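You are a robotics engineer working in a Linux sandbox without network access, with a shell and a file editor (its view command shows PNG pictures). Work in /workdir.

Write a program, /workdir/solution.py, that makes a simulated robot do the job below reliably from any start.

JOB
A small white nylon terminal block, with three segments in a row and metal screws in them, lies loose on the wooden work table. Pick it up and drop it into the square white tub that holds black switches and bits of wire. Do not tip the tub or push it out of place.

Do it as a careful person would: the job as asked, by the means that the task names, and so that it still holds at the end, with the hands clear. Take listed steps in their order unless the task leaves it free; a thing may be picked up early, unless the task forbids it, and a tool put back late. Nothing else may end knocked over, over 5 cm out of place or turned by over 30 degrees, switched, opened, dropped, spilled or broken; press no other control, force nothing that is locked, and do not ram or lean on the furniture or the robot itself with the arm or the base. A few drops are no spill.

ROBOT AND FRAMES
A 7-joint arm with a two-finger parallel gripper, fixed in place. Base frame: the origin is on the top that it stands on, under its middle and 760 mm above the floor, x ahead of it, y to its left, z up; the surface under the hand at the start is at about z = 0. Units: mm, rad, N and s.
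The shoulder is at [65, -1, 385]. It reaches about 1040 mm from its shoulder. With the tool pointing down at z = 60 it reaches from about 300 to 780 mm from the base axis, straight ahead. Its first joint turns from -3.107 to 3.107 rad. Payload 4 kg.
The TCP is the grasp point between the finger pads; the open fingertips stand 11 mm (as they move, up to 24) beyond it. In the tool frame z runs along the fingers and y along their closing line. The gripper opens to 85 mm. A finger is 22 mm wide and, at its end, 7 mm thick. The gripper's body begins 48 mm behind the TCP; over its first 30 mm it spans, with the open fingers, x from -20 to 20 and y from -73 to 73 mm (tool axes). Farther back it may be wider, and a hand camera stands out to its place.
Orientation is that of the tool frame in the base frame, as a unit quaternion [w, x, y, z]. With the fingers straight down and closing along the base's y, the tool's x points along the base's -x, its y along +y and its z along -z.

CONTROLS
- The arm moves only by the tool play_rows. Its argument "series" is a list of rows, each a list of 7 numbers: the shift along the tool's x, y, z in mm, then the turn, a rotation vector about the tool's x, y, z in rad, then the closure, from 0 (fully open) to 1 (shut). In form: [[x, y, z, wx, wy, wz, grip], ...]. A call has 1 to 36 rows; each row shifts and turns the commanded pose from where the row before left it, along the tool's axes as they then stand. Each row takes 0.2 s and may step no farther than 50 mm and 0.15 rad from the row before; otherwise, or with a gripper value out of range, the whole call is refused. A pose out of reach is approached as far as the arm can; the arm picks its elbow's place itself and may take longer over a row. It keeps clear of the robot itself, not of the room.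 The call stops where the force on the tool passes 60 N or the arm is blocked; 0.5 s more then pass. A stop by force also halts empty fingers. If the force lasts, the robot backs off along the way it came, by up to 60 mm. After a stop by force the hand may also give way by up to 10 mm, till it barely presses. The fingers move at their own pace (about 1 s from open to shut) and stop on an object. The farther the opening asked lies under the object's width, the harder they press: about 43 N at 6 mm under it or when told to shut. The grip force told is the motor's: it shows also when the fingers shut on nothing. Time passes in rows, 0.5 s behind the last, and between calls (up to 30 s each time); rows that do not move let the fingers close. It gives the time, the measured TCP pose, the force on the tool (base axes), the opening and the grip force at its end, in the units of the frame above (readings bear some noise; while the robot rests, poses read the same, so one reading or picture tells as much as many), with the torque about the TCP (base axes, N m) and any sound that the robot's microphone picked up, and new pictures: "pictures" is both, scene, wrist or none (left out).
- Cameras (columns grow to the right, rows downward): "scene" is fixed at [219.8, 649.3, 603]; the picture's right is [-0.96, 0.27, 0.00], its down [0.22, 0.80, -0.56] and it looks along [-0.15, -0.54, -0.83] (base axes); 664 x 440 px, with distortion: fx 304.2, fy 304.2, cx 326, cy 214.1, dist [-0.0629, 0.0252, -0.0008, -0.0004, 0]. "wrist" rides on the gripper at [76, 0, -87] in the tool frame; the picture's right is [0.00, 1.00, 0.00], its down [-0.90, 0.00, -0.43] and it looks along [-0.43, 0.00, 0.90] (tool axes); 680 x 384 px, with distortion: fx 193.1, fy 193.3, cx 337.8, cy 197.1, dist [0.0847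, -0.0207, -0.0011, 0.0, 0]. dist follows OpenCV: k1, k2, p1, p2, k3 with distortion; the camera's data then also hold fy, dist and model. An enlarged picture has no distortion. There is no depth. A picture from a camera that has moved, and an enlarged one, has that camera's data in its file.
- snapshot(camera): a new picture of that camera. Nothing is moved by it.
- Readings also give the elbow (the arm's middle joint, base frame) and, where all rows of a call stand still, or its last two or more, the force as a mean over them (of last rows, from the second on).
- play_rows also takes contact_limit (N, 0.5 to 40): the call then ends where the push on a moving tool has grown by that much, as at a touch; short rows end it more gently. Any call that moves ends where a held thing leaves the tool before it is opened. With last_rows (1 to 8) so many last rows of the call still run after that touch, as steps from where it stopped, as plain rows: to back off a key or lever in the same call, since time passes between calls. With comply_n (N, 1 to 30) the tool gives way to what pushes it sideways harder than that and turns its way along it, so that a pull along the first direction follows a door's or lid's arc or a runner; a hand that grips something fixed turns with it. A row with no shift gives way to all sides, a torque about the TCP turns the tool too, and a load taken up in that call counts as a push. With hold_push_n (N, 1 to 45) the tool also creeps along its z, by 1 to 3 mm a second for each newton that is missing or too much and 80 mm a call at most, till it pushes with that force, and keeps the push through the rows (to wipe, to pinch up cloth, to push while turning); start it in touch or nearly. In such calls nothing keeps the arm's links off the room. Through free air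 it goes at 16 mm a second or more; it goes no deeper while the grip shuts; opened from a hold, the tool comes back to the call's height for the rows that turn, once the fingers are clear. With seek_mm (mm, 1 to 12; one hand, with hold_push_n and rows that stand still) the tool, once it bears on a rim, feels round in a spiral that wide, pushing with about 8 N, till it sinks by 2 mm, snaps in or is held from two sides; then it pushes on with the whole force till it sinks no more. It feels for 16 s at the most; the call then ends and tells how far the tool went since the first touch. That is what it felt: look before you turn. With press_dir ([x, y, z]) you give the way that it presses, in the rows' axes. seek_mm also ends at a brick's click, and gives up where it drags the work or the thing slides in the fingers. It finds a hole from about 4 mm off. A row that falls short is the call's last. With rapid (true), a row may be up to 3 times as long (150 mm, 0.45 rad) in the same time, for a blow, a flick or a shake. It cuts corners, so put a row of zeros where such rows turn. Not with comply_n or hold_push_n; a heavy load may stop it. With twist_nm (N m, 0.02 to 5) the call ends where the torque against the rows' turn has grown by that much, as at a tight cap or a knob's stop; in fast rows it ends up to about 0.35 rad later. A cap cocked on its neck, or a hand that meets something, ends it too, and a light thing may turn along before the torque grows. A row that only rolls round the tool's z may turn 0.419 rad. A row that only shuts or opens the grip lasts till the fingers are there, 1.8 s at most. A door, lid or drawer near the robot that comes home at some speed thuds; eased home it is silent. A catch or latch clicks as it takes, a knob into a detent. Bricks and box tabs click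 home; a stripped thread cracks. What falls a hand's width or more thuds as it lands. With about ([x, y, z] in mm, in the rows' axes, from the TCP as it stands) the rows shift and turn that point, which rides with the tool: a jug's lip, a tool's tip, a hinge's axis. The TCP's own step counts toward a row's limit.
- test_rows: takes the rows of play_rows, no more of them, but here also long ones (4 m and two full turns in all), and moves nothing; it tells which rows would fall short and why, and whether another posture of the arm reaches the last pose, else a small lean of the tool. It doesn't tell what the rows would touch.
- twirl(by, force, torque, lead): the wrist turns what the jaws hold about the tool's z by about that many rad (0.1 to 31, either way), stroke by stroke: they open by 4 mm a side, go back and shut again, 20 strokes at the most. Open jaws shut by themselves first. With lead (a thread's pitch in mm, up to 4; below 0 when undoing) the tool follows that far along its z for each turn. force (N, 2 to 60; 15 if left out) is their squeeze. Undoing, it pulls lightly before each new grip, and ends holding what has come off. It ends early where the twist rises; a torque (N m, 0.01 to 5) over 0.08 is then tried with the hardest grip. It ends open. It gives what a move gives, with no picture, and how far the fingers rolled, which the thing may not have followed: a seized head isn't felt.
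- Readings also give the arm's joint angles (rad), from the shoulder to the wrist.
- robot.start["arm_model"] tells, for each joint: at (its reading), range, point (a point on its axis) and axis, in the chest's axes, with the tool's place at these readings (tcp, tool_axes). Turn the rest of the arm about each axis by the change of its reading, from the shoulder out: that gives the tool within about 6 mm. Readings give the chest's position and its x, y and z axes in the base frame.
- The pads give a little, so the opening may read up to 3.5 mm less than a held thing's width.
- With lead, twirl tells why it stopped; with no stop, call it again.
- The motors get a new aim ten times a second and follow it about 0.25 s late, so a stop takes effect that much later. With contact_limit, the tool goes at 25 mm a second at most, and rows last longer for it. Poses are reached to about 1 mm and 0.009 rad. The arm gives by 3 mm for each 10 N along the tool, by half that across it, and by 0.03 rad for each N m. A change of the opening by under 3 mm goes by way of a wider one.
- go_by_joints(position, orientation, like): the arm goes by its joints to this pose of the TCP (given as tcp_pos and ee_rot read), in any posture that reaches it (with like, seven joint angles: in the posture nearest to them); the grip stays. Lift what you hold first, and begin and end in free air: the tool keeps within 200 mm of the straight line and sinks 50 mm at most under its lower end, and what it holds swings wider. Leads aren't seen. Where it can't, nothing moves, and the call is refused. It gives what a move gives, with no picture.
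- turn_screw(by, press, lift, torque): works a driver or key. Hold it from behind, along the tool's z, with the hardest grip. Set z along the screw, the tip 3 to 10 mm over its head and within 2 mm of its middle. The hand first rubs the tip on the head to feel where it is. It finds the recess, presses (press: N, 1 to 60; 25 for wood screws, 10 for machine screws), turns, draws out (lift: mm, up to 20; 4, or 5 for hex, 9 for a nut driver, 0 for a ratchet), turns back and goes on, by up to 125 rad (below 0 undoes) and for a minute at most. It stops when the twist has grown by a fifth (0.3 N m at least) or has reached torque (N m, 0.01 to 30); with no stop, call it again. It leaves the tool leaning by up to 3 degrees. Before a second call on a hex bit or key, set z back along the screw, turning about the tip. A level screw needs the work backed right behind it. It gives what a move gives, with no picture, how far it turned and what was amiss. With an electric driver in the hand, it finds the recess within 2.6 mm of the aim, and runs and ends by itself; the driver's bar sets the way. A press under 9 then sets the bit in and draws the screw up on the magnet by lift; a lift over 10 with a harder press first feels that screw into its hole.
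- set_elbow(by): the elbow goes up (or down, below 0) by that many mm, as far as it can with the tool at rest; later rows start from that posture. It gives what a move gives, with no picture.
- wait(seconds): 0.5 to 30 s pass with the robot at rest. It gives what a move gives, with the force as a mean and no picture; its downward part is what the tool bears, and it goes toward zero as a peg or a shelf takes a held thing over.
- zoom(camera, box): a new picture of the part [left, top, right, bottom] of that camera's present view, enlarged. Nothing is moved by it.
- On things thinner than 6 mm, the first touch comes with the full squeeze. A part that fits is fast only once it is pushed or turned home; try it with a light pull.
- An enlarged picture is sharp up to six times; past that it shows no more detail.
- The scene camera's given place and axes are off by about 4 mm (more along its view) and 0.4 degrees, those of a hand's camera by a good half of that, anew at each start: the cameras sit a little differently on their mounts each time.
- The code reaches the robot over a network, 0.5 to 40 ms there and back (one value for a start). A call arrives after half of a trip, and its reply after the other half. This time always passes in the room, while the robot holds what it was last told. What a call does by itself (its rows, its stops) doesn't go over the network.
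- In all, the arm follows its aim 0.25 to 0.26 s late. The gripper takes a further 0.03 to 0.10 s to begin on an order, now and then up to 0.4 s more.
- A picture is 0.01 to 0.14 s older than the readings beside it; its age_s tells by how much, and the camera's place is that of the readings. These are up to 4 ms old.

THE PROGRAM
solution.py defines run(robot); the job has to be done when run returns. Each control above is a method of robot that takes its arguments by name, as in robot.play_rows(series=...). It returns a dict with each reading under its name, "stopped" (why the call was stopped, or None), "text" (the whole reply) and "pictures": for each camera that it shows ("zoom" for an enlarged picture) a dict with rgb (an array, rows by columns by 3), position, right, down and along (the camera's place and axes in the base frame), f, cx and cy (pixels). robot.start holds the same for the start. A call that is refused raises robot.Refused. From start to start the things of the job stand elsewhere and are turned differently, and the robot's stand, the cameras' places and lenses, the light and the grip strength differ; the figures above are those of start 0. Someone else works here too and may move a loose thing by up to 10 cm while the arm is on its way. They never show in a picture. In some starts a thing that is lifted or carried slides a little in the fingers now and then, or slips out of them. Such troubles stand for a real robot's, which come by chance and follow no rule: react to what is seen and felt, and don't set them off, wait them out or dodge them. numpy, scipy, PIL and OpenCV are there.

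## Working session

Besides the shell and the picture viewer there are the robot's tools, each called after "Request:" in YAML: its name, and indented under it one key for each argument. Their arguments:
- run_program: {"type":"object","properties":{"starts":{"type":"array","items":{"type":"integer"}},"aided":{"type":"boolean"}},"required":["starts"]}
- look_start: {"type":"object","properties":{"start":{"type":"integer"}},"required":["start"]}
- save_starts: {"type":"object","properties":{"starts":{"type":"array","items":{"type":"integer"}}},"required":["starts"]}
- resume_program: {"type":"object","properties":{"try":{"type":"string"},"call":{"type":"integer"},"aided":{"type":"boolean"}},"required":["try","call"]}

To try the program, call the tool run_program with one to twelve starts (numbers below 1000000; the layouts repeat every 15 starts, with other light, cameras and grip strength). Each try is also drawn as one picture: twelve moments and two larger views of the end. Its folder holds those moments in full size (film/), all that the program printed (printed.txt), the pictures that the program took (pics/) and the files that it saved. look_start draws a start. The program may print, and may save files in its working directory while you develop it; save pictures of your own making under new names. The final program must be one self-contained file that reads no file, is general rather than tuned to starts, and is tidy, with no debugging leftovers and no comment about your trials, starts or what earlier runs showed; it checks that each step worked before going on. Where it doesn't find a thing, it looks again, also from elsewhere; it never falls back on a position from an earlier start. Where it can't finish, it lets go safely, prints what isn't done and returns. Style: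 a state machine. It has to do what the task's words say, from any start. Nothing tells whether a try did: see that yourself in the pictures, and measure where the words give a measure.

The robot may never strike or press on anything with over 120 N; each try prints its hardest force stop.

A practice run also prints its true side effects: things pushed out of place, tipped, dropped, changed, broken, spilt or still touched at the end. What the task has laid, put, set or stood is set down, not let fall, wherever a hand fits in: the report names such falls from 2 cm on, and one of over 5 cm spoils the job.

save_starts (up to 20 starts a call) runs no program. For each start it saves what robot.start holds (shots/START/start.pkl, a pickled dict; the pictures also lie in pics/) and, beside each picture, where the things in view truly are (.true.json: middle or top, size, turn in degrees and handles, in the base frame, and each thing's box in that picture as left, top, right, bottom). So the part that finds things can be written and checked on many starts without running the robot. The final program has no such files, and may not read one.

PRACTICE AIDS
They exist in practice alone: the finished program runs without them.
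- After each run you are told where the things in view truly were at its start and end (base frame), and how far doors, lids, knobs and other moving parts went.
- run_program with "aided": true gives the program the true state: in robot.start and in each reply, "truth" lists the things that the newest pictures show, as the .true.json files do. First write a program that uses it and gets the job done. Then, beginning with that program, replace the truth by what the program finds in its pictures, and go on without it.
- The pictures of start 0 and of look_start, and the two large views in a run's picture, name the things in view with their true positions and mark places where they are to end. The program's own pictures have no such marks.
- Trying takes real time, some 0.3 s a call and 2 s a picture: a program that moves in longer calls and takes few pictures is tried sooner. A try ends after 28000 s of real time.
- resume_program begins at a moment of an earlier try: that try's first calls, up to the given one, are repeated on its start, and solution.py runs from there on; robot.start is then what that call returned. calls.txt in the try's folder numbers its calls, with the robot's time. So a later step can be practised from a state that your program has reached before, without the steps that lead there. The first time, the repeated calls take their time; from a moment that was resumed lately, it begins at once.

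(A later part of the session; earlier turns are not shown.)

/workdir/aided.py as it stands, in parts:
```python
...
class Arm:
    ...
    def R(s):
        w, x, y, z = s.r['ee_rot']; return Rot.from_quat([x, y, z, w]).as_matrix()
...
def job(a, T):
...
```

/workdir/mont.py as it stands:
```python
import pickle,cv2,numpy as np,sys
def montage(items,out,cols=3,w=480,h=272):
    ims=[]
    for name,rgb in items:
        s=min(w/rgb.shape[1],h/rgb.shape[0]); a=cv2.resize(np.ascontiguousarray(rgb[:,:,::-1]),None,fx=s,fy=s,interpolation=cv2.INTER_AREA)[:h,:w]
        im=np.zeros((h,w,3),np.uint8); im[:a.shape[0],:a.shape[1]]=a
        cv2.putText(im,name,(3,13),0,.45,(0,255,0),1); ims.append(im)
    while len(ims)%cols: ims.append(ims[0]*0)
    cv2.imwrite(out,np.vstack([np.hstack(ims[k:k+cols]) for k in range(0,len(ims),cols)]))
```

```bash
cd /workdir; cat > vis.py <<'EOF'
import numpy as np, cv2
class View:
    def __init__(self, pic):
        self.rgb = np.asarray(pic["rgb"]); self.eye = np.array(pic["position"], float)
        self.axes = np.array([pic["right"], pic["down"], pic["along"]], float)
        self.focal = np.array([pic["f"], pic.get("fy", pic["f"])], float)
        self.centre = np.array([pic["cx"], pic["cy"]], float)
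        d = pic.get("dist"); self.dist = np.zeros(5) if d is None else np.array(d, float)
    def project(self, P):
        c = (np.asarray(P, float) - self.eye) @ self.axes.T
        z = np.maximum(c[..., 2], 1e-3); x, y = c[..., 0]/z, c[..., 1]/z
        k1, k2, p1, p2, k3 = self.dist; r2 = np.minimum(x*x + y*y, 4.)
        g = 1 + r2*(k1 + r2*(k2 + r2*k3))
        return np.stack([x*g + 2*p1*x*y + p2*(r2 + 2*x*x), y*g + p1*(r2 + 2*y*y) + 2*p2*x*y], -1)*self.focal + self.centre
    def sample(self, im, P):
        uv = np.clip(self.project(P), -1e4, 1e4).astype(np.float32)
        return cv2.remap(im, uv[..., 0], uv[..., 1], cv2.INTER_LINEAR)
EOF
python3 -c "
from mont import *
from vis import *
from scipy.spatial.transform import Rotation as Rot
L=pickle.load(open('runs/004_start8/log.pkl','rb'))
it=[]
for tag,r,st,T in L:
    if tag in('front','side'):
        v=View(r['pictures']['zoom']); w,x,y,z=st['ee_rot']; R=Rot.from_quat([x,y,z,w]).as_matrix()
        k=2.5; n=(150 if tag=='side' else 90)
        if tag=='side': k=1.5
        a,b=np.meshgrid(np.arange(-n,n,1/k),np.arange(-2*n+40,40,1/k))
        P=np.array(st['tcp_pos'])+a[...,None]*R[:,1 if tag=='front' else 0]+b[...,None]*R[:,2]
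        im=(255*(v.sample(v.rgb,P)/255.)**.6).astype(np.uint8)
        for q in range(-n,n,10): im[:,int((q+n)*k)]=(255,0,0) if q%50==0 else im[:,int((q+n)*k)]//2+60
        for q in range(-2*n+40,40,10): im[int((q+2*n-40)*k)]=(255,0,0) if q%50==0 else im[int((q+2*n-40)*k)]//2+60
        it.append((f'{tag} {st[\"finger_gap\"]}',im))
montage(it,'pics/a.png',3,450,450)
it=[]
for tag,r,st,T in L:
    if tag in('tumble250z','tumble130z'):
        a=r['pictures']['zoom']['rgb']; it.append((tag,a[90:290,240:440]))
montage(it,'pics/b.png',6,200,200)
"
```

```text
(no output)
```

View /workdir/pics/a.png

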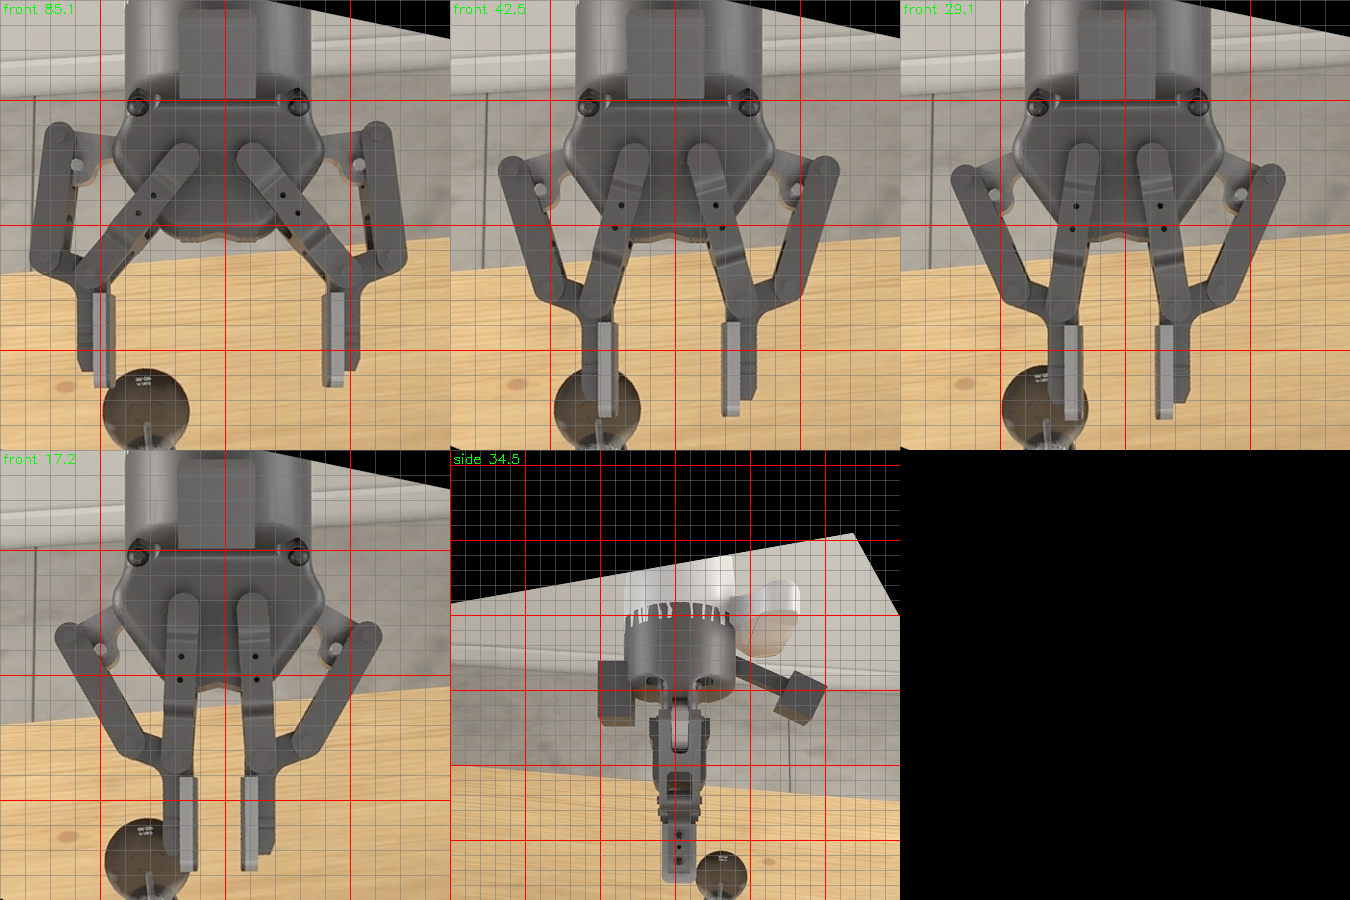

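View /workdir/pics/b.png

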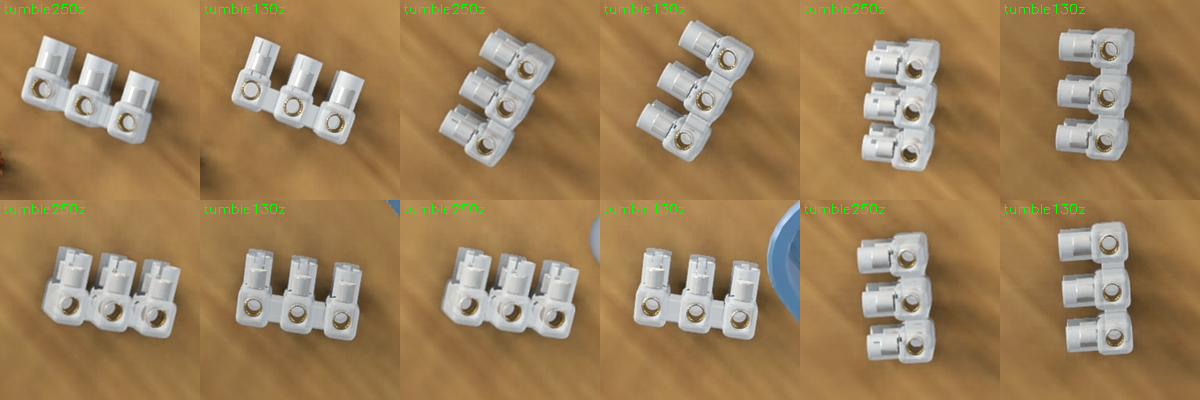

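```bash
cd /workdir; cat > part1.py <<'EOF'
"""Pick up the three-way terminal block and drop it into the white parts tub.

Everything is found with the wrist camera.  The block and the tub are located by
matching their outlines, the block's neighbours by stereo from three viewpoints.
Lengths are in mm, angles in rad, and places are in the base frame unless noted.
"""
import itertools
from dataclasses import dataclass

import cv2
import numpy as np
from scipy import ndimage
from scipy.spatial.transform import Rotation

UP = np.array([0.0, 0.0, 1.0])

# The things of the job.
BLOCK_LENGTH, BLOCK_WIDTH, BLOCK_HEIGHT, BLOCK_PITCH = 27.0, 17.0, 15.0, 9.9
TUB_RIM, TUB_FOOT, TUB_HEIGHT, TUB_FILL = 48.5, 41.0, 67.0, 18.0  # half sides, heights

# The hand, in the tool frame.  Its outline is given by height above the fingertips.
FULL_GAP = 85.0
CAMERA = np.array([76.0, 0.0, -87.0])
HAND_LEVELS = [0, 6, 36, 40, 47, 60, 80, 95]
HAND_HALF_WIDTH = [11, 11, 11, 14, 14, 14, 17, 20]  # along x
HAND_THICKNESS = [8, 13.5, 13.5, 16, 31, 37, 46, 52]  # along y, from a pad's face outward


# ---------------------------------------------------------------- geometry

def wrap(angle, period=2 * np.pi):
    return (angle + period / 2) % period - period / 2


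def ramp(value, zero, one):
    return np.clip((value - zero) / (one - zero), 0, 1)


def turned(yaw):
    c, s = np.cos(yaw), np.sin(yaw)
    return np.array([[c, -s, 0], [s, c, 0], [0, 0, 1]])


def at_height(place, z):
    return np.array([place[0], place[1], z], float)


def apart(a, b):
    """Level distance between two places."""
    return float(np.hypot(a[0] - b[0], a[1] - b[1]))


def corners(xs, ys, zs):
    return np.array(list(itertools.product(xs, ys, zs)), float)


def tool_axes(yaw, lean=0.0):
    """Fingers down, looking along yaw; a positive lean tips the hand away from its camera."""
    return turned(yaw) @ Rotation.from_euler("y", np.pi + lean).as_matrix()


def tip_reach(gap):
    """How far the fingertips stand beyond the TCP at this opening."""
    return float(np.interp(gap, [0, 17, 42, 65, FULL_GAP], [24, 24, 22.5, 18, 11]))


def level_grid(centre, half, step, yaw=0.0):
    """A square of points around centre; columns run along yaw."""
    count = int(round(half / step))
    ticks = np.arange(-count, count + 1) * step
    x, y = np.meshgrid(ticks, ticks)
    return np.dstack([x, y, np.zeros_like(x)]) @ turned(yaw).T + centre


def fill_hull(canvas, pixels):
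    hull = cv2.convexHull(np.round(np.clip(pixels, -1e4, 1e4) * 16).astype(np.int32))
    cv2.fillConvexPoly(canvas, hull, 1, shift=4)


def grown(mask, radius):
    size = 2 * max(1, int(round(radius))) + 1
    return cv2.dilate(mask, cv2.getStructuringElement(cv2.MORPH_ELLIPSE, (size, size)))


# ---------------------------------------------------------------- pictures

class View:
    """A wrist picture with its camera model and a map of what is white in it."""

    def __init__(self, picture, tcp, axes, gap, holding=False):
        self.rgb = np.asarray(picture["rgb"], np.float32)
        self.eye = np.array(picture["position"], float)
        self.axes = np.array([picture["right"], picture["down"], picture["along"]], float)
        self.focal = np.array([picture["f"], picture.get("fy", picture["f"])], float)
        self.centre = np.array([picture["cx"], picture["cy"]], float)
        self.dist = np.array(picture.get("dist", np.zeros(5)), float)
        self.clear = 1 - self._hand_mask(tcp, axes, gap, holding)
        self.grey = self.rgb.mean(2)
        self.white = self._whiteness()

    def _hand_mask(self, tcp, axes, gap, holding):
        tip, inner = tip_reach(gap), (0.0 if holding else gap / 2 - 2)
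        ahead = 22 if holding else 14
        parts = [corners([-25, 25], [-45, 45], [-42, -80])]
        for side in (-1, 1):
            parts.append(corners([-14, ahead], [side * inner, side * (gap / 2 + 17)], [tip + 3, -30]))
            parts.append(np.vstack([
                corners([-20, 20], [side * inner, side * (gap / 2 + 34)], [tip - 36]),
                corners([-20, 20], [side * 5, side * 78], [-80])]))
        mask = np.zeros(self.rgb.shape[:2], np.float32)
        for part in parts:
            fill_hull(mask, self.project(tcp + part @ axes.T))
        return mask

    def _whiteness(self):
        """Near 1 where a pixel is colourless and bright, as judged against the wood."""
        smooth = cv2.GaussianBlur(self.rgb, (0, 0), 0.6)
        value = smooth.max(2)
        colour = (value - smooth.min(2)) / (value + 4)
        wood = (smooth[..., 0] > smooth[..., 1]) & (smooth[..., 1] > smooth[..., 2])
        wood &= (colour > 0.38) & (value > 45) & (self.clear > 0)
        if wood.mean() > 0.02:
            wood_colour, wood_value = np.median(colour[wood]), np.median(value[wood])
        else:
            wood_colour, wood_value = 0.6, np.percentile(value, 90)
        white = ramp(colour / wood_colour, 0.75, 0.45) * ramp(value / wood_value, 0.35, 0.6)
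        return white.astype(np.float32)

    def project(self, points):
        local = (np.asarray(points, float) - self.eye) @ self.axes.T
        depth = np.maximum(local[..., 2], 1e-3)
        x, y = local[..., 0] / depth, local[..., 1] / depth
        k1, k2, p1, p2, k3 = self.dist
        r2 = np.minimum(x * x + y * y, 4.0)
        gain = 1 + r2 * (k1 + r2 * (k2 + r2 * k3))
        bent = [x * gain + 2 * p1 * x * y + p2 * (r2 + 2 * x * x),
                y * gain + p1 * (r2 + 2 * y * y) + 2 * p2 * x * y]
        return np.stack(bent, -1) * self.focal + self.centre

    def sample(self, layer, grid):
        pixels = np.clip(self.project(grid), -1e4, 1e4).astype(np.float32)
        return cv2.remap(layer, pixels[..., 0], pixels[..., 1], cv2.INTER_LINEAR)

    def outline(self, parts, centre, yaw, half, step):
        """Convex parts standing at centre, as this camera sees them on level_grid(centre)."""
        count = int(round(half / step))
        canvas = np.zeros((2 * count + 1, 2 * count + 1), np.float32)
        for part in parts:
            rays = centre + part @ turned(yaw).T - self.eye
            hits = self.eye + rays * (centre[2] - self.eye[2]) / rays[:, 2:]
            fill_hull(canvas, (hits - centre)[:, :2] / step + count)
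        return canvas


@dataclass
class Sighting:
    place: np.ndarray
    yaw: float
    fit: float  # how well the outline fits, up to 1
    shape: int = 0
    rhythm: float = 0.0  # how plainly equal segments repeat, up to about 1.5


def best_match(view, guess, reach, half, step, poses, pattern, least_seen):
    """Slide pattern(yaw, shape), a list of (weight, region), over the whiteness near guess."""
    grid = level_grid(guess, half + reach, step)
    seen = view.sample(view.clear, grid)
    white = view.sample(view.white, grid) * seen
    best = Sighting(np.array(guess, float), 0.0, -1.0)
    if seen.mean() < 0.05:
        return best
    for yaw, shape in poses:
        fit = 0.0
        for weight, region in pattern(yaw, shape):
            area = cv2.matchTemplate(seen, region, cv2.TM_CCORR)
            mean = cv2.matchTemplate(white, region, cv2.TM_CCORR) / np.maximum(area, 1)
            fit = fit + weight * np.where(area > least_seen * region.sum() + 1, mean, weight < 0)
        row, column = np.unravel_index(np.argmax(fit), fit.shape)
        if fit[row, column] > best.fit:
            margin = (len(grid) - len(fit)) // 2
            best = Sighting(grid[row + margin, column + margin], yaw, float(fit[row, column]), shape)
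    return best


# ---------------------------------------------------------------- the tub

def match_tub(view, guess, reach, step, yaws, least_seen):
    """The best place near guess for white walls around dark contents."""
    guess, half = at_height(guess, TUB_HEIGHT), 100.0

    def square(half_side, z):
        ends = half_side * np.array([[1, 0.86], [0.86, 1]])
        return np.array([[*(end * signs), z - TUB_HEIGHT] for end in ends
                         for signs in itertools.product((-1, 1), repeat=2)])

    def pattern(yaw, _):
        def drawn(*parts):
            return view.outline([np.vstack(parts)], guess, yaw, half, step)
        body = drawn(square(TUB_RIM, TUB_HEIGHT), square(TUB_FOOT, 0))
        contents = drawn(square(TUB_RIM - 6, TUB_HEIGHT)) * drawn(square(TUB_FOOT - 3, TUB_FILL))
        rim = body - drawn(square(TUB_RIM - 6, TUB_HEIGHT))
        around = grown(body, 7 / step) - body
        return [(0.6, rim), (0.4, body - contents), (-0.7, around), (-0.7, contents)]

    return best_match(view, guess, reach, half, step, [(y, 0) for y in yaws], pattern, least_seen)


def locate_tub(view, guess, reach=40.0, least_seen=0.7):
    rough = match_tub(view, guess, reach, 2.5, np.radians(np.arange(0, 90, 6)), least_seen)
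    yaws = rough.yaw + np.radians(np.arange(-4, 5, 2))
    return match_tub(view, rough.place, 5.0, 1.0, yaws, least_seen)


def tub_candidates(view):
    """Likely tubs anywhere in the view, the best first."""
    tile, found = 110.0, []
    yaws = np.radians(np.arange(0, 90, 10))
    for guess in level_grid(at_height(view.eye, TUB_HEIGHT), 4 * tile, tile).reshape(-1, 3):
        if view.sample(view.white * view.clear, level_grid(guess, tile, 5.0)).mean() > 0.03:
            found.append(match_tub(view, guess, 0.6 * tile, 4.0, yaws, 0.6))
    return sorted(found, key=lambda sighting: -sighting.fit)


# ---------------------------------------------------------------- the block

def block_shapes():
    """The block as convex parts about its middle: upright, on its side, on its head, on end."""
    foot, half = -BLOCK_HEIGHT / 2, BLOCK_WIDTH / 2
    parts = [corners([-BLOCK_PITCH, BLOCK_PITCH], [-4, 4], [foot, foot + 4])]
    for x in (-BLOCK_PITCH, 0, BLOCK_PITCH):
        parts.append(corners([x - 3.6, x + 3.6], [-half, half], [foot, foot + 7]))
        parts += [corners([x - 2.5, x + 2.5], [y - 2.5, y + 2.5], [0, -foot]) for y in (-4.8, 4.8)]
    rolls = Rotation.from_euler("xy", [[0, 0], [90, 0], [180, 0], [0, 90]], degrees=True)
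    return [[part @ roll.T for part in parts] for roll in rolls.as_matrix()]


BLOCK_SHAPES = block_shapes()
UPRIGHT, ON_SIDE, ON_HEAD, ON_END = range(4)


def block_candidates(view):
    """Places of small white spots on the table, the plainest first."""
    step = 1.5
    grid = level_grid(at_height(view.eye, BLOCK_HEIGHT / 2), 420.0, step)
    seen, white = view.sample(view.clear, grid), view.sample(view.white, grid)
    radius = np.linalg.norm(level_grid(np.zeros(3), 27.0, step), axis=2)

    def mean(layer, region):
        return cv2.filter2D(layer, -1, (region / region.sum()).astype(np.float32))

    spot = mean(white * seen, radius < 9) - mean(np.maximum(white, 1 - seen), (radius > 19) & (radius < 26))
    peaks = (spot == ndimage.maximum_filter(spot, 17)) & (spot > 0.25)
    return list(grid[peaks][np.argsort(-spot[peaks])])


def match_block(view, guess, reach, step, poses):
    half = 27.0

    def pattern(yaw, shape):
        body = view.outline(BLOCK_SHAPES[shape], guess, yaw, half, step)
        return [(1.0, body), (-1.0, grown(body, 3 / step) - body)]

    return best_match(view, guess, reach, half, step, poses, pattern, 0.5)


def segment_rhythm(view, block):
    """How much better the block matches itself one segment along than half a segment along."""
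    step, best = 0.25, -1.0
    for yaw in block.yaw + np.radians([-4, 0, 4]):
        grey = view.sample(view.grey, level_grid(block.place + 4 * UP, 20.0, step, yaw))
        detail = cv2.GaussianBlur(grey, (0, 0), 0.5 / step) - cv2.GaussianBlur(grey, (0, 0), 2 / step)
        across, along = int(13.5 / step), int(7 / step)
        strip = detail[across:-across, along:-along]

        def likeness(shift):
            count = int(round(shift / step))
            a, b = strip[:, count:], strip[:, :-count]
            a, b = a - a.mean(), b - b.mean()
            return float((a * b).mean() / (a.std() * b.std() + 1.0))

        whole = max(likeness(BLOCK_PITCH + slack) for slack in (-0.5, 0, 0.5))
        best = max(best, whole - likeness(BLOCK_PITCH / 2))
    return best


def locate_block(view, guess, reach=12.0, shapes=(UPRIGHT, ON_SIDE, ON_HEAD)):
    """The block's best pose near guess, at the height of guess."""
    poses = [(yaw, shape) for shape in shapes
             for yaw in np.radians(np.arange(0, 360 if shape in (ON_SIDE, ON_END) else 180, 10))]
    rough = match_block(view, guess, reach, 0.8, poses)
    poses = [(rough.yaw + turn, rough.shape) for turn in np.radians(np.arange(-8, 9, 2))]
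    block = match_block(view, rough.place, 2.4, 0.4, poses)
    block.rhythm = segment_rhythm(view, block)
    return block
EOF
cat > ev1.py <<'EOF'
import pickle,glob,json,time,sys
from part1 import *
B='three-way nylon terminal strip';U='white parts tub'
def mk(pic,st,hold=False):
    w,x,y,z=st['ee_rot']
    return View(pic,np.array(st['tcp_pos']),Rotation.from_quat([x,y,z,w]).as_matrix(),st['finger_gap'],hold)
def logs():
    for f in sorted(glob.glob('runs/00[34]*/log.pkl')):
        seen=set()
        for tag,r,st,T in pickle.load(open(f,'rb')):
            if tag in seen and '003' in f: continue
            seen.add(tag)
            yield f.split('/')[1],tag,list(r['pictures'].values())[0],st,T
if __name__=='__main__':
  rows={}
  for name,tag,pic,st,T in logs():
    if tag in('survey_b','b150z','b80z','tumble250z','tumble130z'):
        v=mk(pic,st); c=np.array(T[B]['centre']); t=time.time()
        s=locate_block(v,at_height(c+[4,-3,0],7.5))
        rows.setdefault(name,[]).append(f"{np.round(s.place-c,1)[:2]} {np.degrees(wrap(s.yaw-np.radians(T[B]['yaw']),np.pi)):.0f}d f{s.fit:.2f} r{s.rhythm:.2f} s{s.shape}")
  for k,v in rows.items(): print(k,' | '.join(v))
  print(time.time()-t)
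  rows={}
  for name,tag,pic,st,T in logs():
    if tag in('tub','tubz','over','in','end'):
        v=mk(pic,st,tag in('over','in')); c=np.array(T[U]['centre']); t=time.time()
        s=locate_tub(v,c+[14,-13,0],least_seen=.25 if tag in('over','in') else .7)
        rows.setdefault(name,[]).append(f"{tag} {np.round(s.place-c)[:2]} {np.degrees(wrap(s.yaw-np.radians(T[U]['yaw']),np.pi/2)):.0f}d f{s.fit:.2f}")
  for k,v in rows.items(): print(k,' | '.join(v))
  print(time.time()-t)
EOF
python3 ev1.py
```

```text
003_start1 [ 0.4 -1. ] 1d f0.91 r0.86 s0 | [ 0.8 -1.4] -1d f0.91 r0.75 s0 | [-1.2 -1. ] 1d f0.94 r0.47 s0
003_start10 [-2.4 -3. ] -2d f0.86 r0.90 s0 | [-2.4 -2.2] 0d f0.85 r0.71 s0 | [-2.8 -0.2] 0d f0.90 r0.47 s0
003_start11 [4.  1.8] -1d f0.91 r0.78 s0 | [3.2 2.2] 1d f0.91 r0.67 s0 | [-2.4  1.8] 1d f0.93 r0.59 s0
003_start13 [-1.6  3.8] 0d f0.91 r0.82 s0 | [-0.8  2.2] 0d f0.89 r0.77 s0 | [-0.4  1.8] 0d f0.90 r0.60 s0
003_start14 [2.8 1.8] -1d f0.93 r0.80 s0 | [1.2 1.4] -1d f0.94 r0.71 s0 | [ 0.4 -1.8] -1d f0.95 r0.65 s0
003_start2 [-0.4 -3.8] -1d f0.89 r0.90 s0 | [ 0.  -3.8] -1d f0.90 r0.56 s0 | [-1.6 -3.4] -1d f0.93 r0.45 s0
003_start3 [ 2.  -0.2] 1d f0.91 r0.91 s0 | [ 2.  -0.2] -1d f0.89 r0.76 s0 | [ 0.4 -0.6] 1d f0.92 r0.52 s0
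003_start4 [3.2 2.2] 1d f0.94 r0.45 s0 | [2. 1.] 1d f0.93 r0.43 s0 | [2. 1.] 1d f0.93 r0.43 s0
003_start5 [2. 5.] -1d f0.84 r0.79 s0 | [2.  4.2] 1d f0.84 r0.70 s0 | [3.2 2.6] -1d f0.88 r0.66 s0
003_start6 [3.2 1.4] 0d f0.93 r0.60 s0 | [2.8 1.8] 0d f0.93 r0.48 s0 | [2.4 1.8] 0d f0.93 r0.50 s0
003_start7 [ 2.8 -0.2] -1d f0.91 r0.68 s0 | [ 2.4 -0.2] -1d f0.90 r0.59 s0 | [ 0. -3.] -1d f0.93 r0.36 s0
003_start8 [-0.8 -1. ] 0d f0.92 r0.83 s0 | [-0.4 -1.8] 0d f0.92 r0.69 s0 | [ 1.2 -1.8] 0d f0.94 r0.33 s0
004_start8 [-2. -1.] -1d f0.84 r0.98 s1 | [-2.4 -0.6] -1d f0.85 r1.18 s1 | [-1.2 -1.8] -1d f0.87 r1.19 s1 | [-1.6 -2.2] -1d f0.87 r1.28 s1 | [ 0.  -1.4] -2d f0.83 r1.18 s1 | [-1.2 -2.2] -2d f0.83 r1.23 s1 | [-1.2  0.2] 0d f0.89 r1.03 s1 | [-1.6 -1. ] 0d f0.86 r1.14 s1 | [-1.2 -0.2] 0d f0.88 r1.06 s1 | [-1.6 -1. ] 0d f0.85 r1.14 s1 | [-1.2 -1. ] 0d f0.91 r1.23 s1 | [-1.6 -1. ] 0d f0.89 r1.21 s1
0.5963270664215088
003_start1 tub [ 0. -3.] 0d f0.68 | tubz [ 0. -2.] 0d f0.65 | over [-2. -2.] 0d f0.37 | in [ -9. -12.] 4d f0.40 | end [-2. -2.] -2d f0.49
003_start10 tub [-4. -3.] 0d f0.69 | tubz [-2. -3.] 0d f0.66 | over [-4. -1.] -2d f0.70 | in [-4.  2.] 2d f0.63 | end [-4. -1.] 0d f0.58
003_start11 tub [2. 0.] -1d f0.60 | tubz [2. 2.] -1d f0.63 | over [-1.  1.] -1d f0.67 | in [ 16. -58.] 43d f0.17 | end [-1.  2.] -1d f0.55
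003_start13 tub [-2.  2.] 0d f0.64 | tubz [-2.  2.] 0d f0.66 | over [-3.  0.] 0d f0.64 | in [-2.  4.] 10d f0.10 | end [-3.  1.] 0d f0.53
003_start14 tub [0. 1.] -1d f0.67 | tubz [0. 2.] 1d f0.65 | over [ 4. -0.] -1d f0.41 | in [4. 0.] -1d f0.43 | end [2. 0.] -1d f0.12
003_start2 tub [-2. -4.] 0d f0.70 | tubz [-2. -4.] 0d f0.66 | over [-3. -2.] 0d f0.72 | in [-6. -5.] -2d f0.50 | end [-4. -4.] 0d f0.59
003_start3 tub [ 0. -2.] 0d f0.69 | tubz [ 0. -0.] 0d f0.64 | over [ 0. -1.] 0d f0.62 | in [-2.  0.] -8d f0.42 | end [ 0. -0.] 0d f0.55
003_start4 tub [2. 0.] 0d f0.69 | tubz [2. 1.] 0d f0.66 | over [ 0. -1.] 0d f0.62 | in [-4. -6.] -18d f0.20 | end [2. 0.] 0d f0.59
003_start5 tub [0. 3.] 0d f0.63 | tubz [2. 4.] 0d f0.68 | over [2. 2.] 0d f0.71 | in [ 0. 11.] 6d f0.20 | end [2. 2.] -2d f0.58
003_start6 tub [2. 1.] 0d f0.70 | tubz [2. 2.] 0d f0.65 | over [2. 2.] 0d f0.69 | in [-2.  6.] 18d f0.19 | end [3. 2.] 0d f0.57
003_start7 tub [ 0. -0.] -1d f0.69 | tubz [2. 0.] 1d f0.65 | over [-0. -2.] -1d f0.72 | in [4. 5.] 13d f0.22 | end [-1. -2.] 1d f0.57
003_start8 tub [-2. -3.] 0d f0.70 | tubz [-1. -2.] 0d f0.66 | over [-1. -5.] 0d f0.76 | in [-3. -6.] 4d f0.50 | end [ 0. -4.] 0d f0.62
0.37603259086608887
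```

```bash
cd /workdir; cat > ev2.py <<'EOF'
from ev1 import *
for name,tag,pic,st,T in logs():
    if name=='003_start14' and tag=='b80':
        print([(n,t['centre'],t.get('size')) for n,t in T.items() if 'drawer' in n or 'cabinet' in n or 'cork' in n or 'bulb' in n][:5])
for i in range(20):
    s=pickle.load(open(f'shots/{i}/start.pkl','rb'))
    T={x['name']:x for c in ['scene','wrist'] for x in json.load(open(f'shots/{i}/pics/000_{c}.true.json'))['things']}
    v=mk(s['pictures']['wrist'],s); t=time.time()
    c=tub_candidates(v); t=time.time()-t
    b=block_candidates(v)
    print(i,[(round(apart(x.place,T[U]['centre'])),round(x.fit,2)) for x in c[:4]],round(t,1),[round(apart(x,T[B]['centre'])) for x in b])
for name,tag,pic,st,T in logs():
    if tag in('tub','survey'):
        v=mk(pic,st); b=block_candidates(v); print(name,tag,[round(apart(x,T[B]['centre'])) for x in b], end='\n' if tag=='survey' else ' ')
EOF
python3 ev2.py
```

```text
[('blackened bulb', [515.0, -203.0, 88.0], [58.0, 59.0, 105.0]), ('terminals drawer', [1004.0, 165.0, 175.0], None), ('tape drawer', [1004.0, 165.0, 102.0], None), ('contacts drawer', [1004.0, 68.0, 175.0], None), ('wood screws drawer', [1004.0, 68.0, 102.0], None)]
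0 [(7, 0.51), (303, 0.43), (6, 0.43), (98, 0.4)] 5.1 [7, 262, 399, 170, 267, 328, 137, 209, 442, 207, 209, 122, 359, 65, 418, 371, 304, 109, 325, 355, 291, 407, 275, 223, 164, 187, 449, 194, 338, 163, 135, 437, 192, 514, 351, 262, 384, 268, 242, 317, 219, 189, 298, 202, 185, 190, 239, 433, 301, 277, 279, 219, 476, 498, 244, 225, 318, 321, 618, 395]
1 [(309, 0.31), (453, 0.23), (120, 0.22), (314, 0.21)] 4.6 [4, 121, 521, 42, 205, 57, 451, 360, 385, 811, 180, 488, 505, 273, 253, 461, 82, 256, 280, 236, 369, 232, 415, 283, 353, 86, 326, 69, 401, 432, 401, 325, 415, 781, 796, 764, 84, 556, 287, 680, 415]
2 [(302, 0.29), (322, 0.25), (310, 0.24), (306, 0.24)] 3.6 [6, 288, 420, 197, 241, 133, 152, 187, 154, 362, 292, 390, 267, 87, 296, 181, 161, 108, 166, 323, 220, 119, 169, 368, 340, 190, 154, 213, 245, 226, 208, 312, 212, 229, 332, 290, 192, 209, 241, 544, 508, 527, 488, 562, 332, 291, 548]
3 [(2, 0.57), (6, 0.54), (96, 0.38), (113, 0.28)] 3.2 [4, 383, 264, 222, 319, 220, 207, 190, 238, 346, 415, 174, 396, 116, 435, 322, 181, 188, 322, 243, 65, 279, 372, 336, 265, 194, 165, 285, 607, 285, 284, 217, 419, 385, 229, 347, 334, 436, 448, 477, 230, 187, 280, 260, 291, 239, 322, 314, 301, 237, 587, 247, 253, 258, 239, 654, 490, 245, 480, 693, 444, 493, 215, 527]
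4 [(3, 0.56), (5, 0.39), (97, 0.31), (449, 0.27)] 3.0 [2, 271, 343, 294, 184, 274, 166, 339, 110, 314, 268, 272, 402, 408, 88, 245, 262, 255, 370, 159, 146, 349, 130, 153, 342, 267, 192, 312, 350, 334, 224, 195, 162, 478, 245, 165, 345, 153, 263, 510, 102, 313, 183, 394, 276, 328, 256, 306, 367, 325, 348, 311, 225, 309, 308, 300, 307, 324, 197, 430, 362, 325, 399, 505, 169, 430]
5 [(4, 0.47), (276, 0.45), (311, 0.41), (278, 0.39)] 2.8 [4, 134, 179, 485, 444, 113, 106, 399, 314, 147, 267, 400, 232, 155, 296, 326, 234, 287, 347, 187, 137, 284, 61, 162, 279, 206, 108, 194, 130, 266, 228, 264, 117, 144, 236, 291, 406, 358, 179, 255, 244, 193, 234, 211, 290, 214, 191, 269, 195, 199, 193, 256, 350, 377, 296, 300, 357, 143, 162, 324, 143, 126]
6 [(17, 0.48), (15, 0.46), (3, 0.43), (3, 0.41)] 3.5 [372, 308, 664, 279, 719, 408, 765, 192, 369, 403, 332, 581, 470, 376, 505, 350, 440, 610, 381, 682, 530, 291, 304, 681, 304, 342, 198, 247, 225, 408, 463, 407, 606, 326, 577, 722, 615, 623, 654, 635, 639, 531, 478, 188, 435, 505, 590, 411, 453, 420, 406, 268, 412, 523, 259, 640, 215, 851, 657, 399]
7 [(1, 0.55), (2, 0.52), (293, 0.39), (293, 0.36)] 3.8 [0, 431, 207, 306, 291, 230, 463, 189, 363, 233, 266, 432, 157, 261, 175, 395, 309, 179, 336, 320, 384, 161, 51, 354, 322, 406, 98, 126, 204, 279, 341, 153, 129, 512, 532, 312, 323, 67, 203, 195, 184, 182, 109, 275, 343, 253, 231, 439, 332, 350, 371, 409, 247, 305, 338, 389, 256, 274, 357, 243, 285, 226, 177, 410, 388, 387, 341, 274]
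8 [(454, 0.25), (310, 0.25), (317, 0.25), (455, 0.25)] 3.1 [496, 291, 246, 208, 495, 165, 398, 458, 282, 407, 271, 773, 405, 297, 180, 469, 437, 459, 397, 535, 431, 248, 533, 194, 519, 148, 144, 333, 270, 185, 222, 483, 364, 392, 393, 397, 765, 767, 602, 274, 331, 505, 562, 471, 530]
9 [(2, 0.61), (3, 0.48), (96, 0.31), (310, 0.26)] 2.7 [5, 305, 372, 418, 289, 174, 144, 84, 227, 393, 210, 286, 360, 272, 691, 251, 385, 278, 284, 164, 271, 149, 341, 230, 102, 154, 246, 123, 215, 332, 128, 187, 164, 193, 473, 366, 227, 249, 347, 250, 522, 221, 225, 270, 191, 327, 298, 323, 208, 338, 389, 497, 499, 203, 300, 548, 595, 529]
10 [(6, 0.62), (11, 0.56), (10, 0.54), (15, 0.34)] 3.0 [379, 310, 527, 337, 448, 413, 586, 490, 367, 355, 422, 423, 188, 332, 387, 291, 357, 200, 396, 286, 623, 634, 166, 235, 188, 129, 386, 519, 547, 566, 454, 494, 585, 408, 474, 423, 214, 250, 450, 192, 233, 384, 153, 361, 512, 225, 405, 506]
11 [(2, 0.61), (9, 0.47), (93, 0.41), (96, 0.37)] 4.4 [5, 311, 83, 136, 535, 201, 219, 95, 352, 456, 412, 268, 115, 169, 189, 125, 243, 184, 514, 308, 170, 500, 296, 341, 311, 200, 344, 479, 246, 234, 270, 206, 325, 244, 426, 412, 399, 386, 440, 341, 415, 78, 168, 211, 242, 46, 121, 422, 65, 91, 208, 44, 170, 300, 220]
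12 [(2, 0.52), (3, 0.5), (4, 0.5), (4, 0.43)] 4.1 [2, 296, 287, 326, 238, 264, 378, 348, 440, 186, 432, 199, 149, 399, 363, 342, 392, 174, 159, 127, 526, 196, 288, 529, 300, 183, 167, 293, 226, 137, 325, 56, 269, 478, 355, 439, 358, 375, 247, 264, 213, 467, 243, 403, 297, 310, 212, 645, 456]
13 [(315, 0.44), (315, 0.43), (456, 0.26), (430, 0.26)] 3.5 [103, 529, 449, 410, 124, 293, 483, 320, 510, 183, 498, 352, 320, 507, 485, 353, 246, 242, 795, 173, 803, 822, 786, 317, 450, 847, 402, 420, 436, 338, 415, 814, 295, 446, 500]
14 [(3, 0.58), (9, 0.49), (8, 0.45), (95, 0.39)] 2.5 [501, 277, 242, 297, 350, 454, 330, 387, 341, 377, 394, 305, 379, 121, 478, 244, 133, 292, 201, 139, 226, 258, 162, 398, 166, 213, 263, 421, 421, 345, 321, 403, 434, 403, 312, 425, 376, 349, 382, 275, 193, 304, 261, 220, 321, 169, 411, 283, 352, 420, 417]
15 [(422, 0.25), (416, 0.23), (405, 0.22), (332, 0.21)] 3.0 [308, 622, 272, 242, 584, 607, 259, 309, 196, 576, 605, 679, 290, 264, 319, 349, 580, 388, 327, 444, 417, 290, 323, 409, 492, 440]
16 [(3, 0.6), (10, 0.47), (89, 0.43), (89, 0.4)] 4.1 [5, 328, 228, 276, 393, 218, 442, 219, 200, 429, 330, 368, 360, 406, 198, 351, 129, 172, 665, 259, 51, 98, 200, 240, 499, 314, 166, 434, 285, 279, 242, 254, 274, 252, 224, 296, 281, 552, 446, 363, 196]
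17 [(4, 0.53), (394, 0.43), (394, 0.33), (13, 0.32)] 2.5 [378, 255, 315, 298, 266, 220, 230, 179, 8, 188, 391, 356, 261, 424, 373, 186, 342, 369, 428, 255, 94, 334, 150, 326, 155, 286, 292, 157, 352, 481, 497, 328, 362, 232, 283, 190, 170, 126, 107, 281, 198, 223, 284, 167, 190, 529, 294, 121, 221, 332, 544, 284, 250, 444, 538, 267, 296, 265, 317, 120, 251, 347]
18 [(5, 0.54), (6, 0.52), (327, 0.34), (191, 0.32)] 2.6 [317, 637, 286, 208, 656, 172, 596, 518, 117, 598, 524, 155, 318, 678, 318, 422, 267, 283, 386, 273, 307, 423, 341, 481, 260, 686, 166, 204, 297, 435, 263, 534, 268, 513, 468, 283, 386, 409, 351, 447, 333, 291, 232, 657, 248, 181, 319, 271, 497, 511, 196]
19 [(9, 0.55), (13, 0.55), (8, 0.44), (2, 0.41)] 3.1 [333, 256, 381, 624, 159, 293, 675, 543, 331, 282, 435, 471, 361, 298, 723, 493, 304, 404, 266, 640, 252, 620, 574, 190, 287, 644, 210, 364, 670, 161, 424, 145, 615, 575, 671, 532, 412, 232, 601, 177, 464, 208, 268, 606, 400, 419, 510, 408, 621, 581, 555, 404, 434, 399]
003_start1 tub [4, 178, 333, 397, 229, 293, 202, 257, 204, 409, 299, 179, 252, 217, 371, 204, 174, 356, 433, 387, 43, 371, 131, 443, 158, 102, 237, 338, 331, 267, 450, 362, 221, 330, 151, 173, 303, 38, 591, 290, 264, 165, 209, 147, 174, 154, 155, 312, 324, 415, 352, 317, 506, 177, 191, 435, 130, 197, 488, 644] 003_start1 survey [3, 157, 44, 400, 229, 58, 245, 381, 212, 532, 206, 489, 230, 179, 451, 453, 198, 259, 355, 127, 301, 266, 412, 249, 128, 251, 238, 159, 82, 167, 347, 493, 211, 94, 208, 336, 331, 425, 291, 153, 238, 177, 213, 195, 175, 180, 218, 198, 397, 326, 311, 218, 422, 271, 177, 125, 367, 452]
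003_start10 tub [7, 274, 315, 226, 224, 305, 361, 299, 199, 278, 388, 243, 375, 149, 426, 181, 345, 428, 176, 208, 109, 248, 105, 258, 273, 284, 348, 325, 137, 182, 332, 286, 165, 349, 138, 215, 318, 535, 183, 360, 124, 234, 297, 318, 210, 187, 482, 299, 344, 278, 298, 512, 257, 313, 295, 448, 277] 003_start10 survey [6, 246, 202, 228, 113, 404, 244, 273, 176, 370, 151, 205, 347, 279, 283, 332, 137, 104, 165, 369, 183, 104, 244, 317, 188, 163, 133, 198, 319, 210, 192, 298, 286, 308, 313, 240, 316, 299, 197, 294, 183, 484, 190, 290, 337, 350, 137, 237, 275, 344, 299, 255, 239, 450, 394, 424]
003_start11 tub [3, 531, 311, 304, 246, 101, 253, 202, 477, 188, 413, 351, 247, 97, 199, 121, 157, 269, 300, 349, 399, 349, 393, 121, 335, 368, 202, 376, 182, 298, 475, 329, 77, 87, 234, 314, 326, 420, 345, 426, 371, 341, 182, 258, 122, 333, 364, 216, 299, 515, 276, 156, 94, 85, 155, 245, 340, 76, 301, 300, 560] 003_start11 survey [3, 89, 173, 220, 245, 227, 202, 184, 186, 98, 259, 242, 304, 365, 137, 80, 221, 336, 111, 305, 298, 338, 124, 307, 76, 166, 91, 272, 48, 234, 250, 316, 382, 338, 332, 208, 272, 287, 307, 244, 151, 177, 101, 113, 119, 160, 103, 197, 369, 301, 244, 276, 125, 165, 316]
003_start13 tub [2, 107, 294, 249, 363, 215, 307, 154, 185, 257, 232, 241, 237, 86, 410, 198, 338, 345, 370, 176, 416, 325, 387, 241, 290, 97, 452, 291, 317, 202, 170, 243, 285, 268, 138, 107, 299, 185, 108, 138, 127, 118, 321, 420, 376, 314, 343, 330, 341, 121, 591, 61, 95, 157, 635, 195] 003_start13 survey [3, 104, 369, 186, 250, 223, 98, 336, 177, 201, 501, 85, 189, 456, 129, 345, 421, 77, 384, 291, 375, 228, 237, 341, 171, 258, 294, 134, 408, 206, 295, 324, 138, 317, 536, 194, 105, 150, 171, 159, 385, 177, 322, 147, 128, 241, 442, 437, 330, 88, 288, 112, 274, 222]
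003_start14 tub [1, 294, 458, 400, 374, 340, 319, 507, 476, 243, 454, 289, 455, 384, 344, 378, 62, 268, 213, 267, 376, 427, 423, 453, 352, 202, 273, 222, 117, 439, 132, 475, 594, 411, 263, 369, 267, 39, 248, 435, 509, 325, 347, 465, 422, 413, 403, 416, 362, 437, 386, 370, 374, 316, 305, 288, 410, 284, 551, 245, 418, 464] 003_start14 survey [2, 467, 246, 310, 64, 340, 319, 298, 243, 508, 117, 473, 345, 233, 131, 203, 161, 247, 134, 82, 219, 414, 256, 219, 263, 139, 98, 119, 266, 367, 51, 394, 326, 416, 380, 307, 364, 430, 396, 359, 306, 290, 277, 286, 338, 227, 238, 245, 293, 272, 285, 204, 37]
003_start2 tub [259, 317, 9, 217, 289, 189, 366, 236, 219, 429, 290, 374, 392, 346, 126, 154, 427, 268, 296, 234, 188, 300, 363, 183, 110, 276, 343, 152, 156, 250, 166, 356, 329, 498, 285, 211, 170, 320, 276, 114, 124, 343, 236, 200, 311, 555, 272, 246, 310, 326, 204, 232, 347, 538, 567, 259, 281, 285, 236, 463, 243] 003_start2 survey [6, 236, 205, 150, 424, 273, 89, 153, 389, 350, 364, 291, 238, 291, 308, 184, 156, 124, 373, 169, 109, 166, 148, 197, 316, 315, 225, 189, 121, 172, 297, 275, 353, 205, 191, 397, 294, 313, 115, 200, 187, 332, 205, 257, 234, 274, 335, 206, 282, 323, 214, 348, 239, 272, 260, 218, 466]
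003_start3 tub [2, 161, 318, 185, 383, 242, 277, 186, 189, 194, 285, 347, 223, 384, 417, 394, 357, 316, 189, 170, 435, 238, 208, 324, 113, 358, 264, 54, 442, 316, 347, 229, 246, 290, 186, 106, 49, 581, 163, 167, 242, 147, 284, 190, 150, 301, 316, 402, 346, 314, 177, 188, 176, 230, 346, 152, 121, 205, 97, 637, 161, 611] 003_start3 survey [1, 150, 386, 56, 232, 484, 196, 365, 67, 521, 444, 224, 345, 215, 101, 444, 400, 285, 209, 264, 258, 121, 245, 169, 111, 252, 260, 409, 333, 348, 235, 317, 162, 198, 162, 317, 104, 291, 174, 220, 195, 208, 228, 285, 182, 195, 175, 186, 307, 428, 415, 147, 344, 170, 123, 247, 555, 266]
003_start4 tub [3, 247, 294, 198, 344, 165, 268, 193, 114, 269, 370, 130, 263, 406, 274, 313, 249, 278, 160, 146, 321, 86, 297, 351, 151, 256, 409, 257, 346, 334, 480, 160, 309, 299, 152, 303, 310, 198, 226, 262, 124, 183, 276, 522, 296, 340, 300, 273, 234, 300, 217, 210, 185, 271, 248, 228, 284, 534, 358, 325, 399, 547, 431, 250] 003_start4 survey [2, 227, 183, 487, 411, 247, 210, 160, 131, 377, 363, 100, 215, 283, 287, 270, 346, 267, 326, 112, 87, 374, 349, 145, 152, 123, 301, 134, 195, 167, 294, 221, 168, 274, 245, 149, 183, 214, 331, 99, 317, 311, 293, 292, 200, 278, 273, 270, 182, 366, 208, 192, 308, 319, 209, 123, 307, 233, 252, 216, 227, 433, 397, 399]
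003_start5 tub [3, 135, 265, 134, 224, 326, 192, 232, 265, 296, 357, 393, 363, 163, 131, 155, 163, 336, 271, 245, 191, 234, 110, 64, 145, 223, 276, 305, 529, 128, 194, 400, 264, 236, 562, 285, 101, 250, 253, 115, 285, 176, 240, 243, 226, 231, 177, 256, 272, 178, 192, 167, 167, 349, 312, 280, 294, 205, 160, 360, 586, 109, 137] 003_start5 survey [4, 139, 444, 314, 115, 398, 141, 147, 328, 179, 400, 295, 233, 363, 158, 253, 233, 161, 105, 195, 346, 64, 190, 206, 130, 276, 234, 267, 233, 140, 116, 264, 100, 116, 281, 302, 280, 290, 483, 275, 224, 245, 190, 222, 275, 208, 362, 196, 202, 332, 192, 195, 271, 300, 147, 336, 289, 165, 132, 245]
003_start6 tub [278, 331, 237, 128, 231, 378, 316, 211, 123, 312, 405, 298, 288, 390, 302, 443, 348, 443, 262, 166, 232, 162, 360, 187, 155, 197, 371, 183, 200, 346, 191, 365, 208, 505, 299, 123, 290, 244, 256, 331, 203, 370, 291, 321, 349, 283, 255, 319, 332, 221, 231, 191, 279, 278, 361, 254, 543, 301, 545, 278, 386, 308, 568] 003_start6 survey [2, 246, 220, 96, 161, 247, 287, 420, 253, 167, 387, 361, 366, 129, 299, 121, 186, 271, 155, 152, 155, 301, 331, 180, 207, 333, 190, 226, 178, 300, 222, 179, 313, 314, 203, 306, 300, 366, 204, 297, 106, 281, 261, 340, 284, 230, 295, 283, 317, 339, 253, 361, 410, 233, 354, 274, 443, 392]
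003_start7 tub [1, 205, 442, 305, 242, 291, 276, 466, 230, 430, 189, 363, 157, 338, 395, 308, 261, 320, 177, 165, 124, 354, 323, 279, 171, 50, 176, 380, 99, 150, 341, 102, 129, 521, 535, 145, 324, 314, 206, 197, 184, 67, 343, 269, 276, 252, 365, 334, 336, 373, 233, 349, 291, 343, 412, 241, 271, 250, 322, 270, 230, 215, 341, 388, 167, 391] 003_start7 survey [2, 179, 198, 241, 230, 467, 202, 430, 177, 159, 292, 282, 396, 440, 320, 51, 307, 141, 101, 154, 217, 234, 281, 125, 202, 213, 164, 204, 175, 188, 128, 286, 151, 384, 67, 245, 348, 333, 275, 345, 357, 295, 336, 366, 340, 359, 352, 219, 250, 250, 289, 232, 266, 203, 202, 110, 184, 143, 150]
003_start8 tub [2, 195, 53, 140, 64, 248, 156, 278, 167, 226, 270, 179, 258, 110, 214, 99, 297, 166, 271, 282, 412, 251, 61, 374, 180, 151, 315, 351, 293, 399, 353, 212, 196, 174, 527, 254, 234, 255, 59, 205, 206, 84, 271, 123, 121, 211, 187, 154, 319, 329, 291, 97, 257, 344, 322, 271, 376, 344, 555, 320, 78, 596, 534, 259, 397] 003_start8 survey [3, 272, 87, 248, 306, 120, 91, 196, 218, 113, 91, 157, 183, 272, 61, 87, 401, 281, 323, 277, 293, 182, 168, 55, 215, 234, 235, 223, 156, 175, 381, 270, 256, 198, 121, 172, 513, 175, 129, 159, 163, 191, 155, 231, 188, 315, 281, 366, 365, 114, 398, 171, 356, 383, 287, 231, 205]
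```

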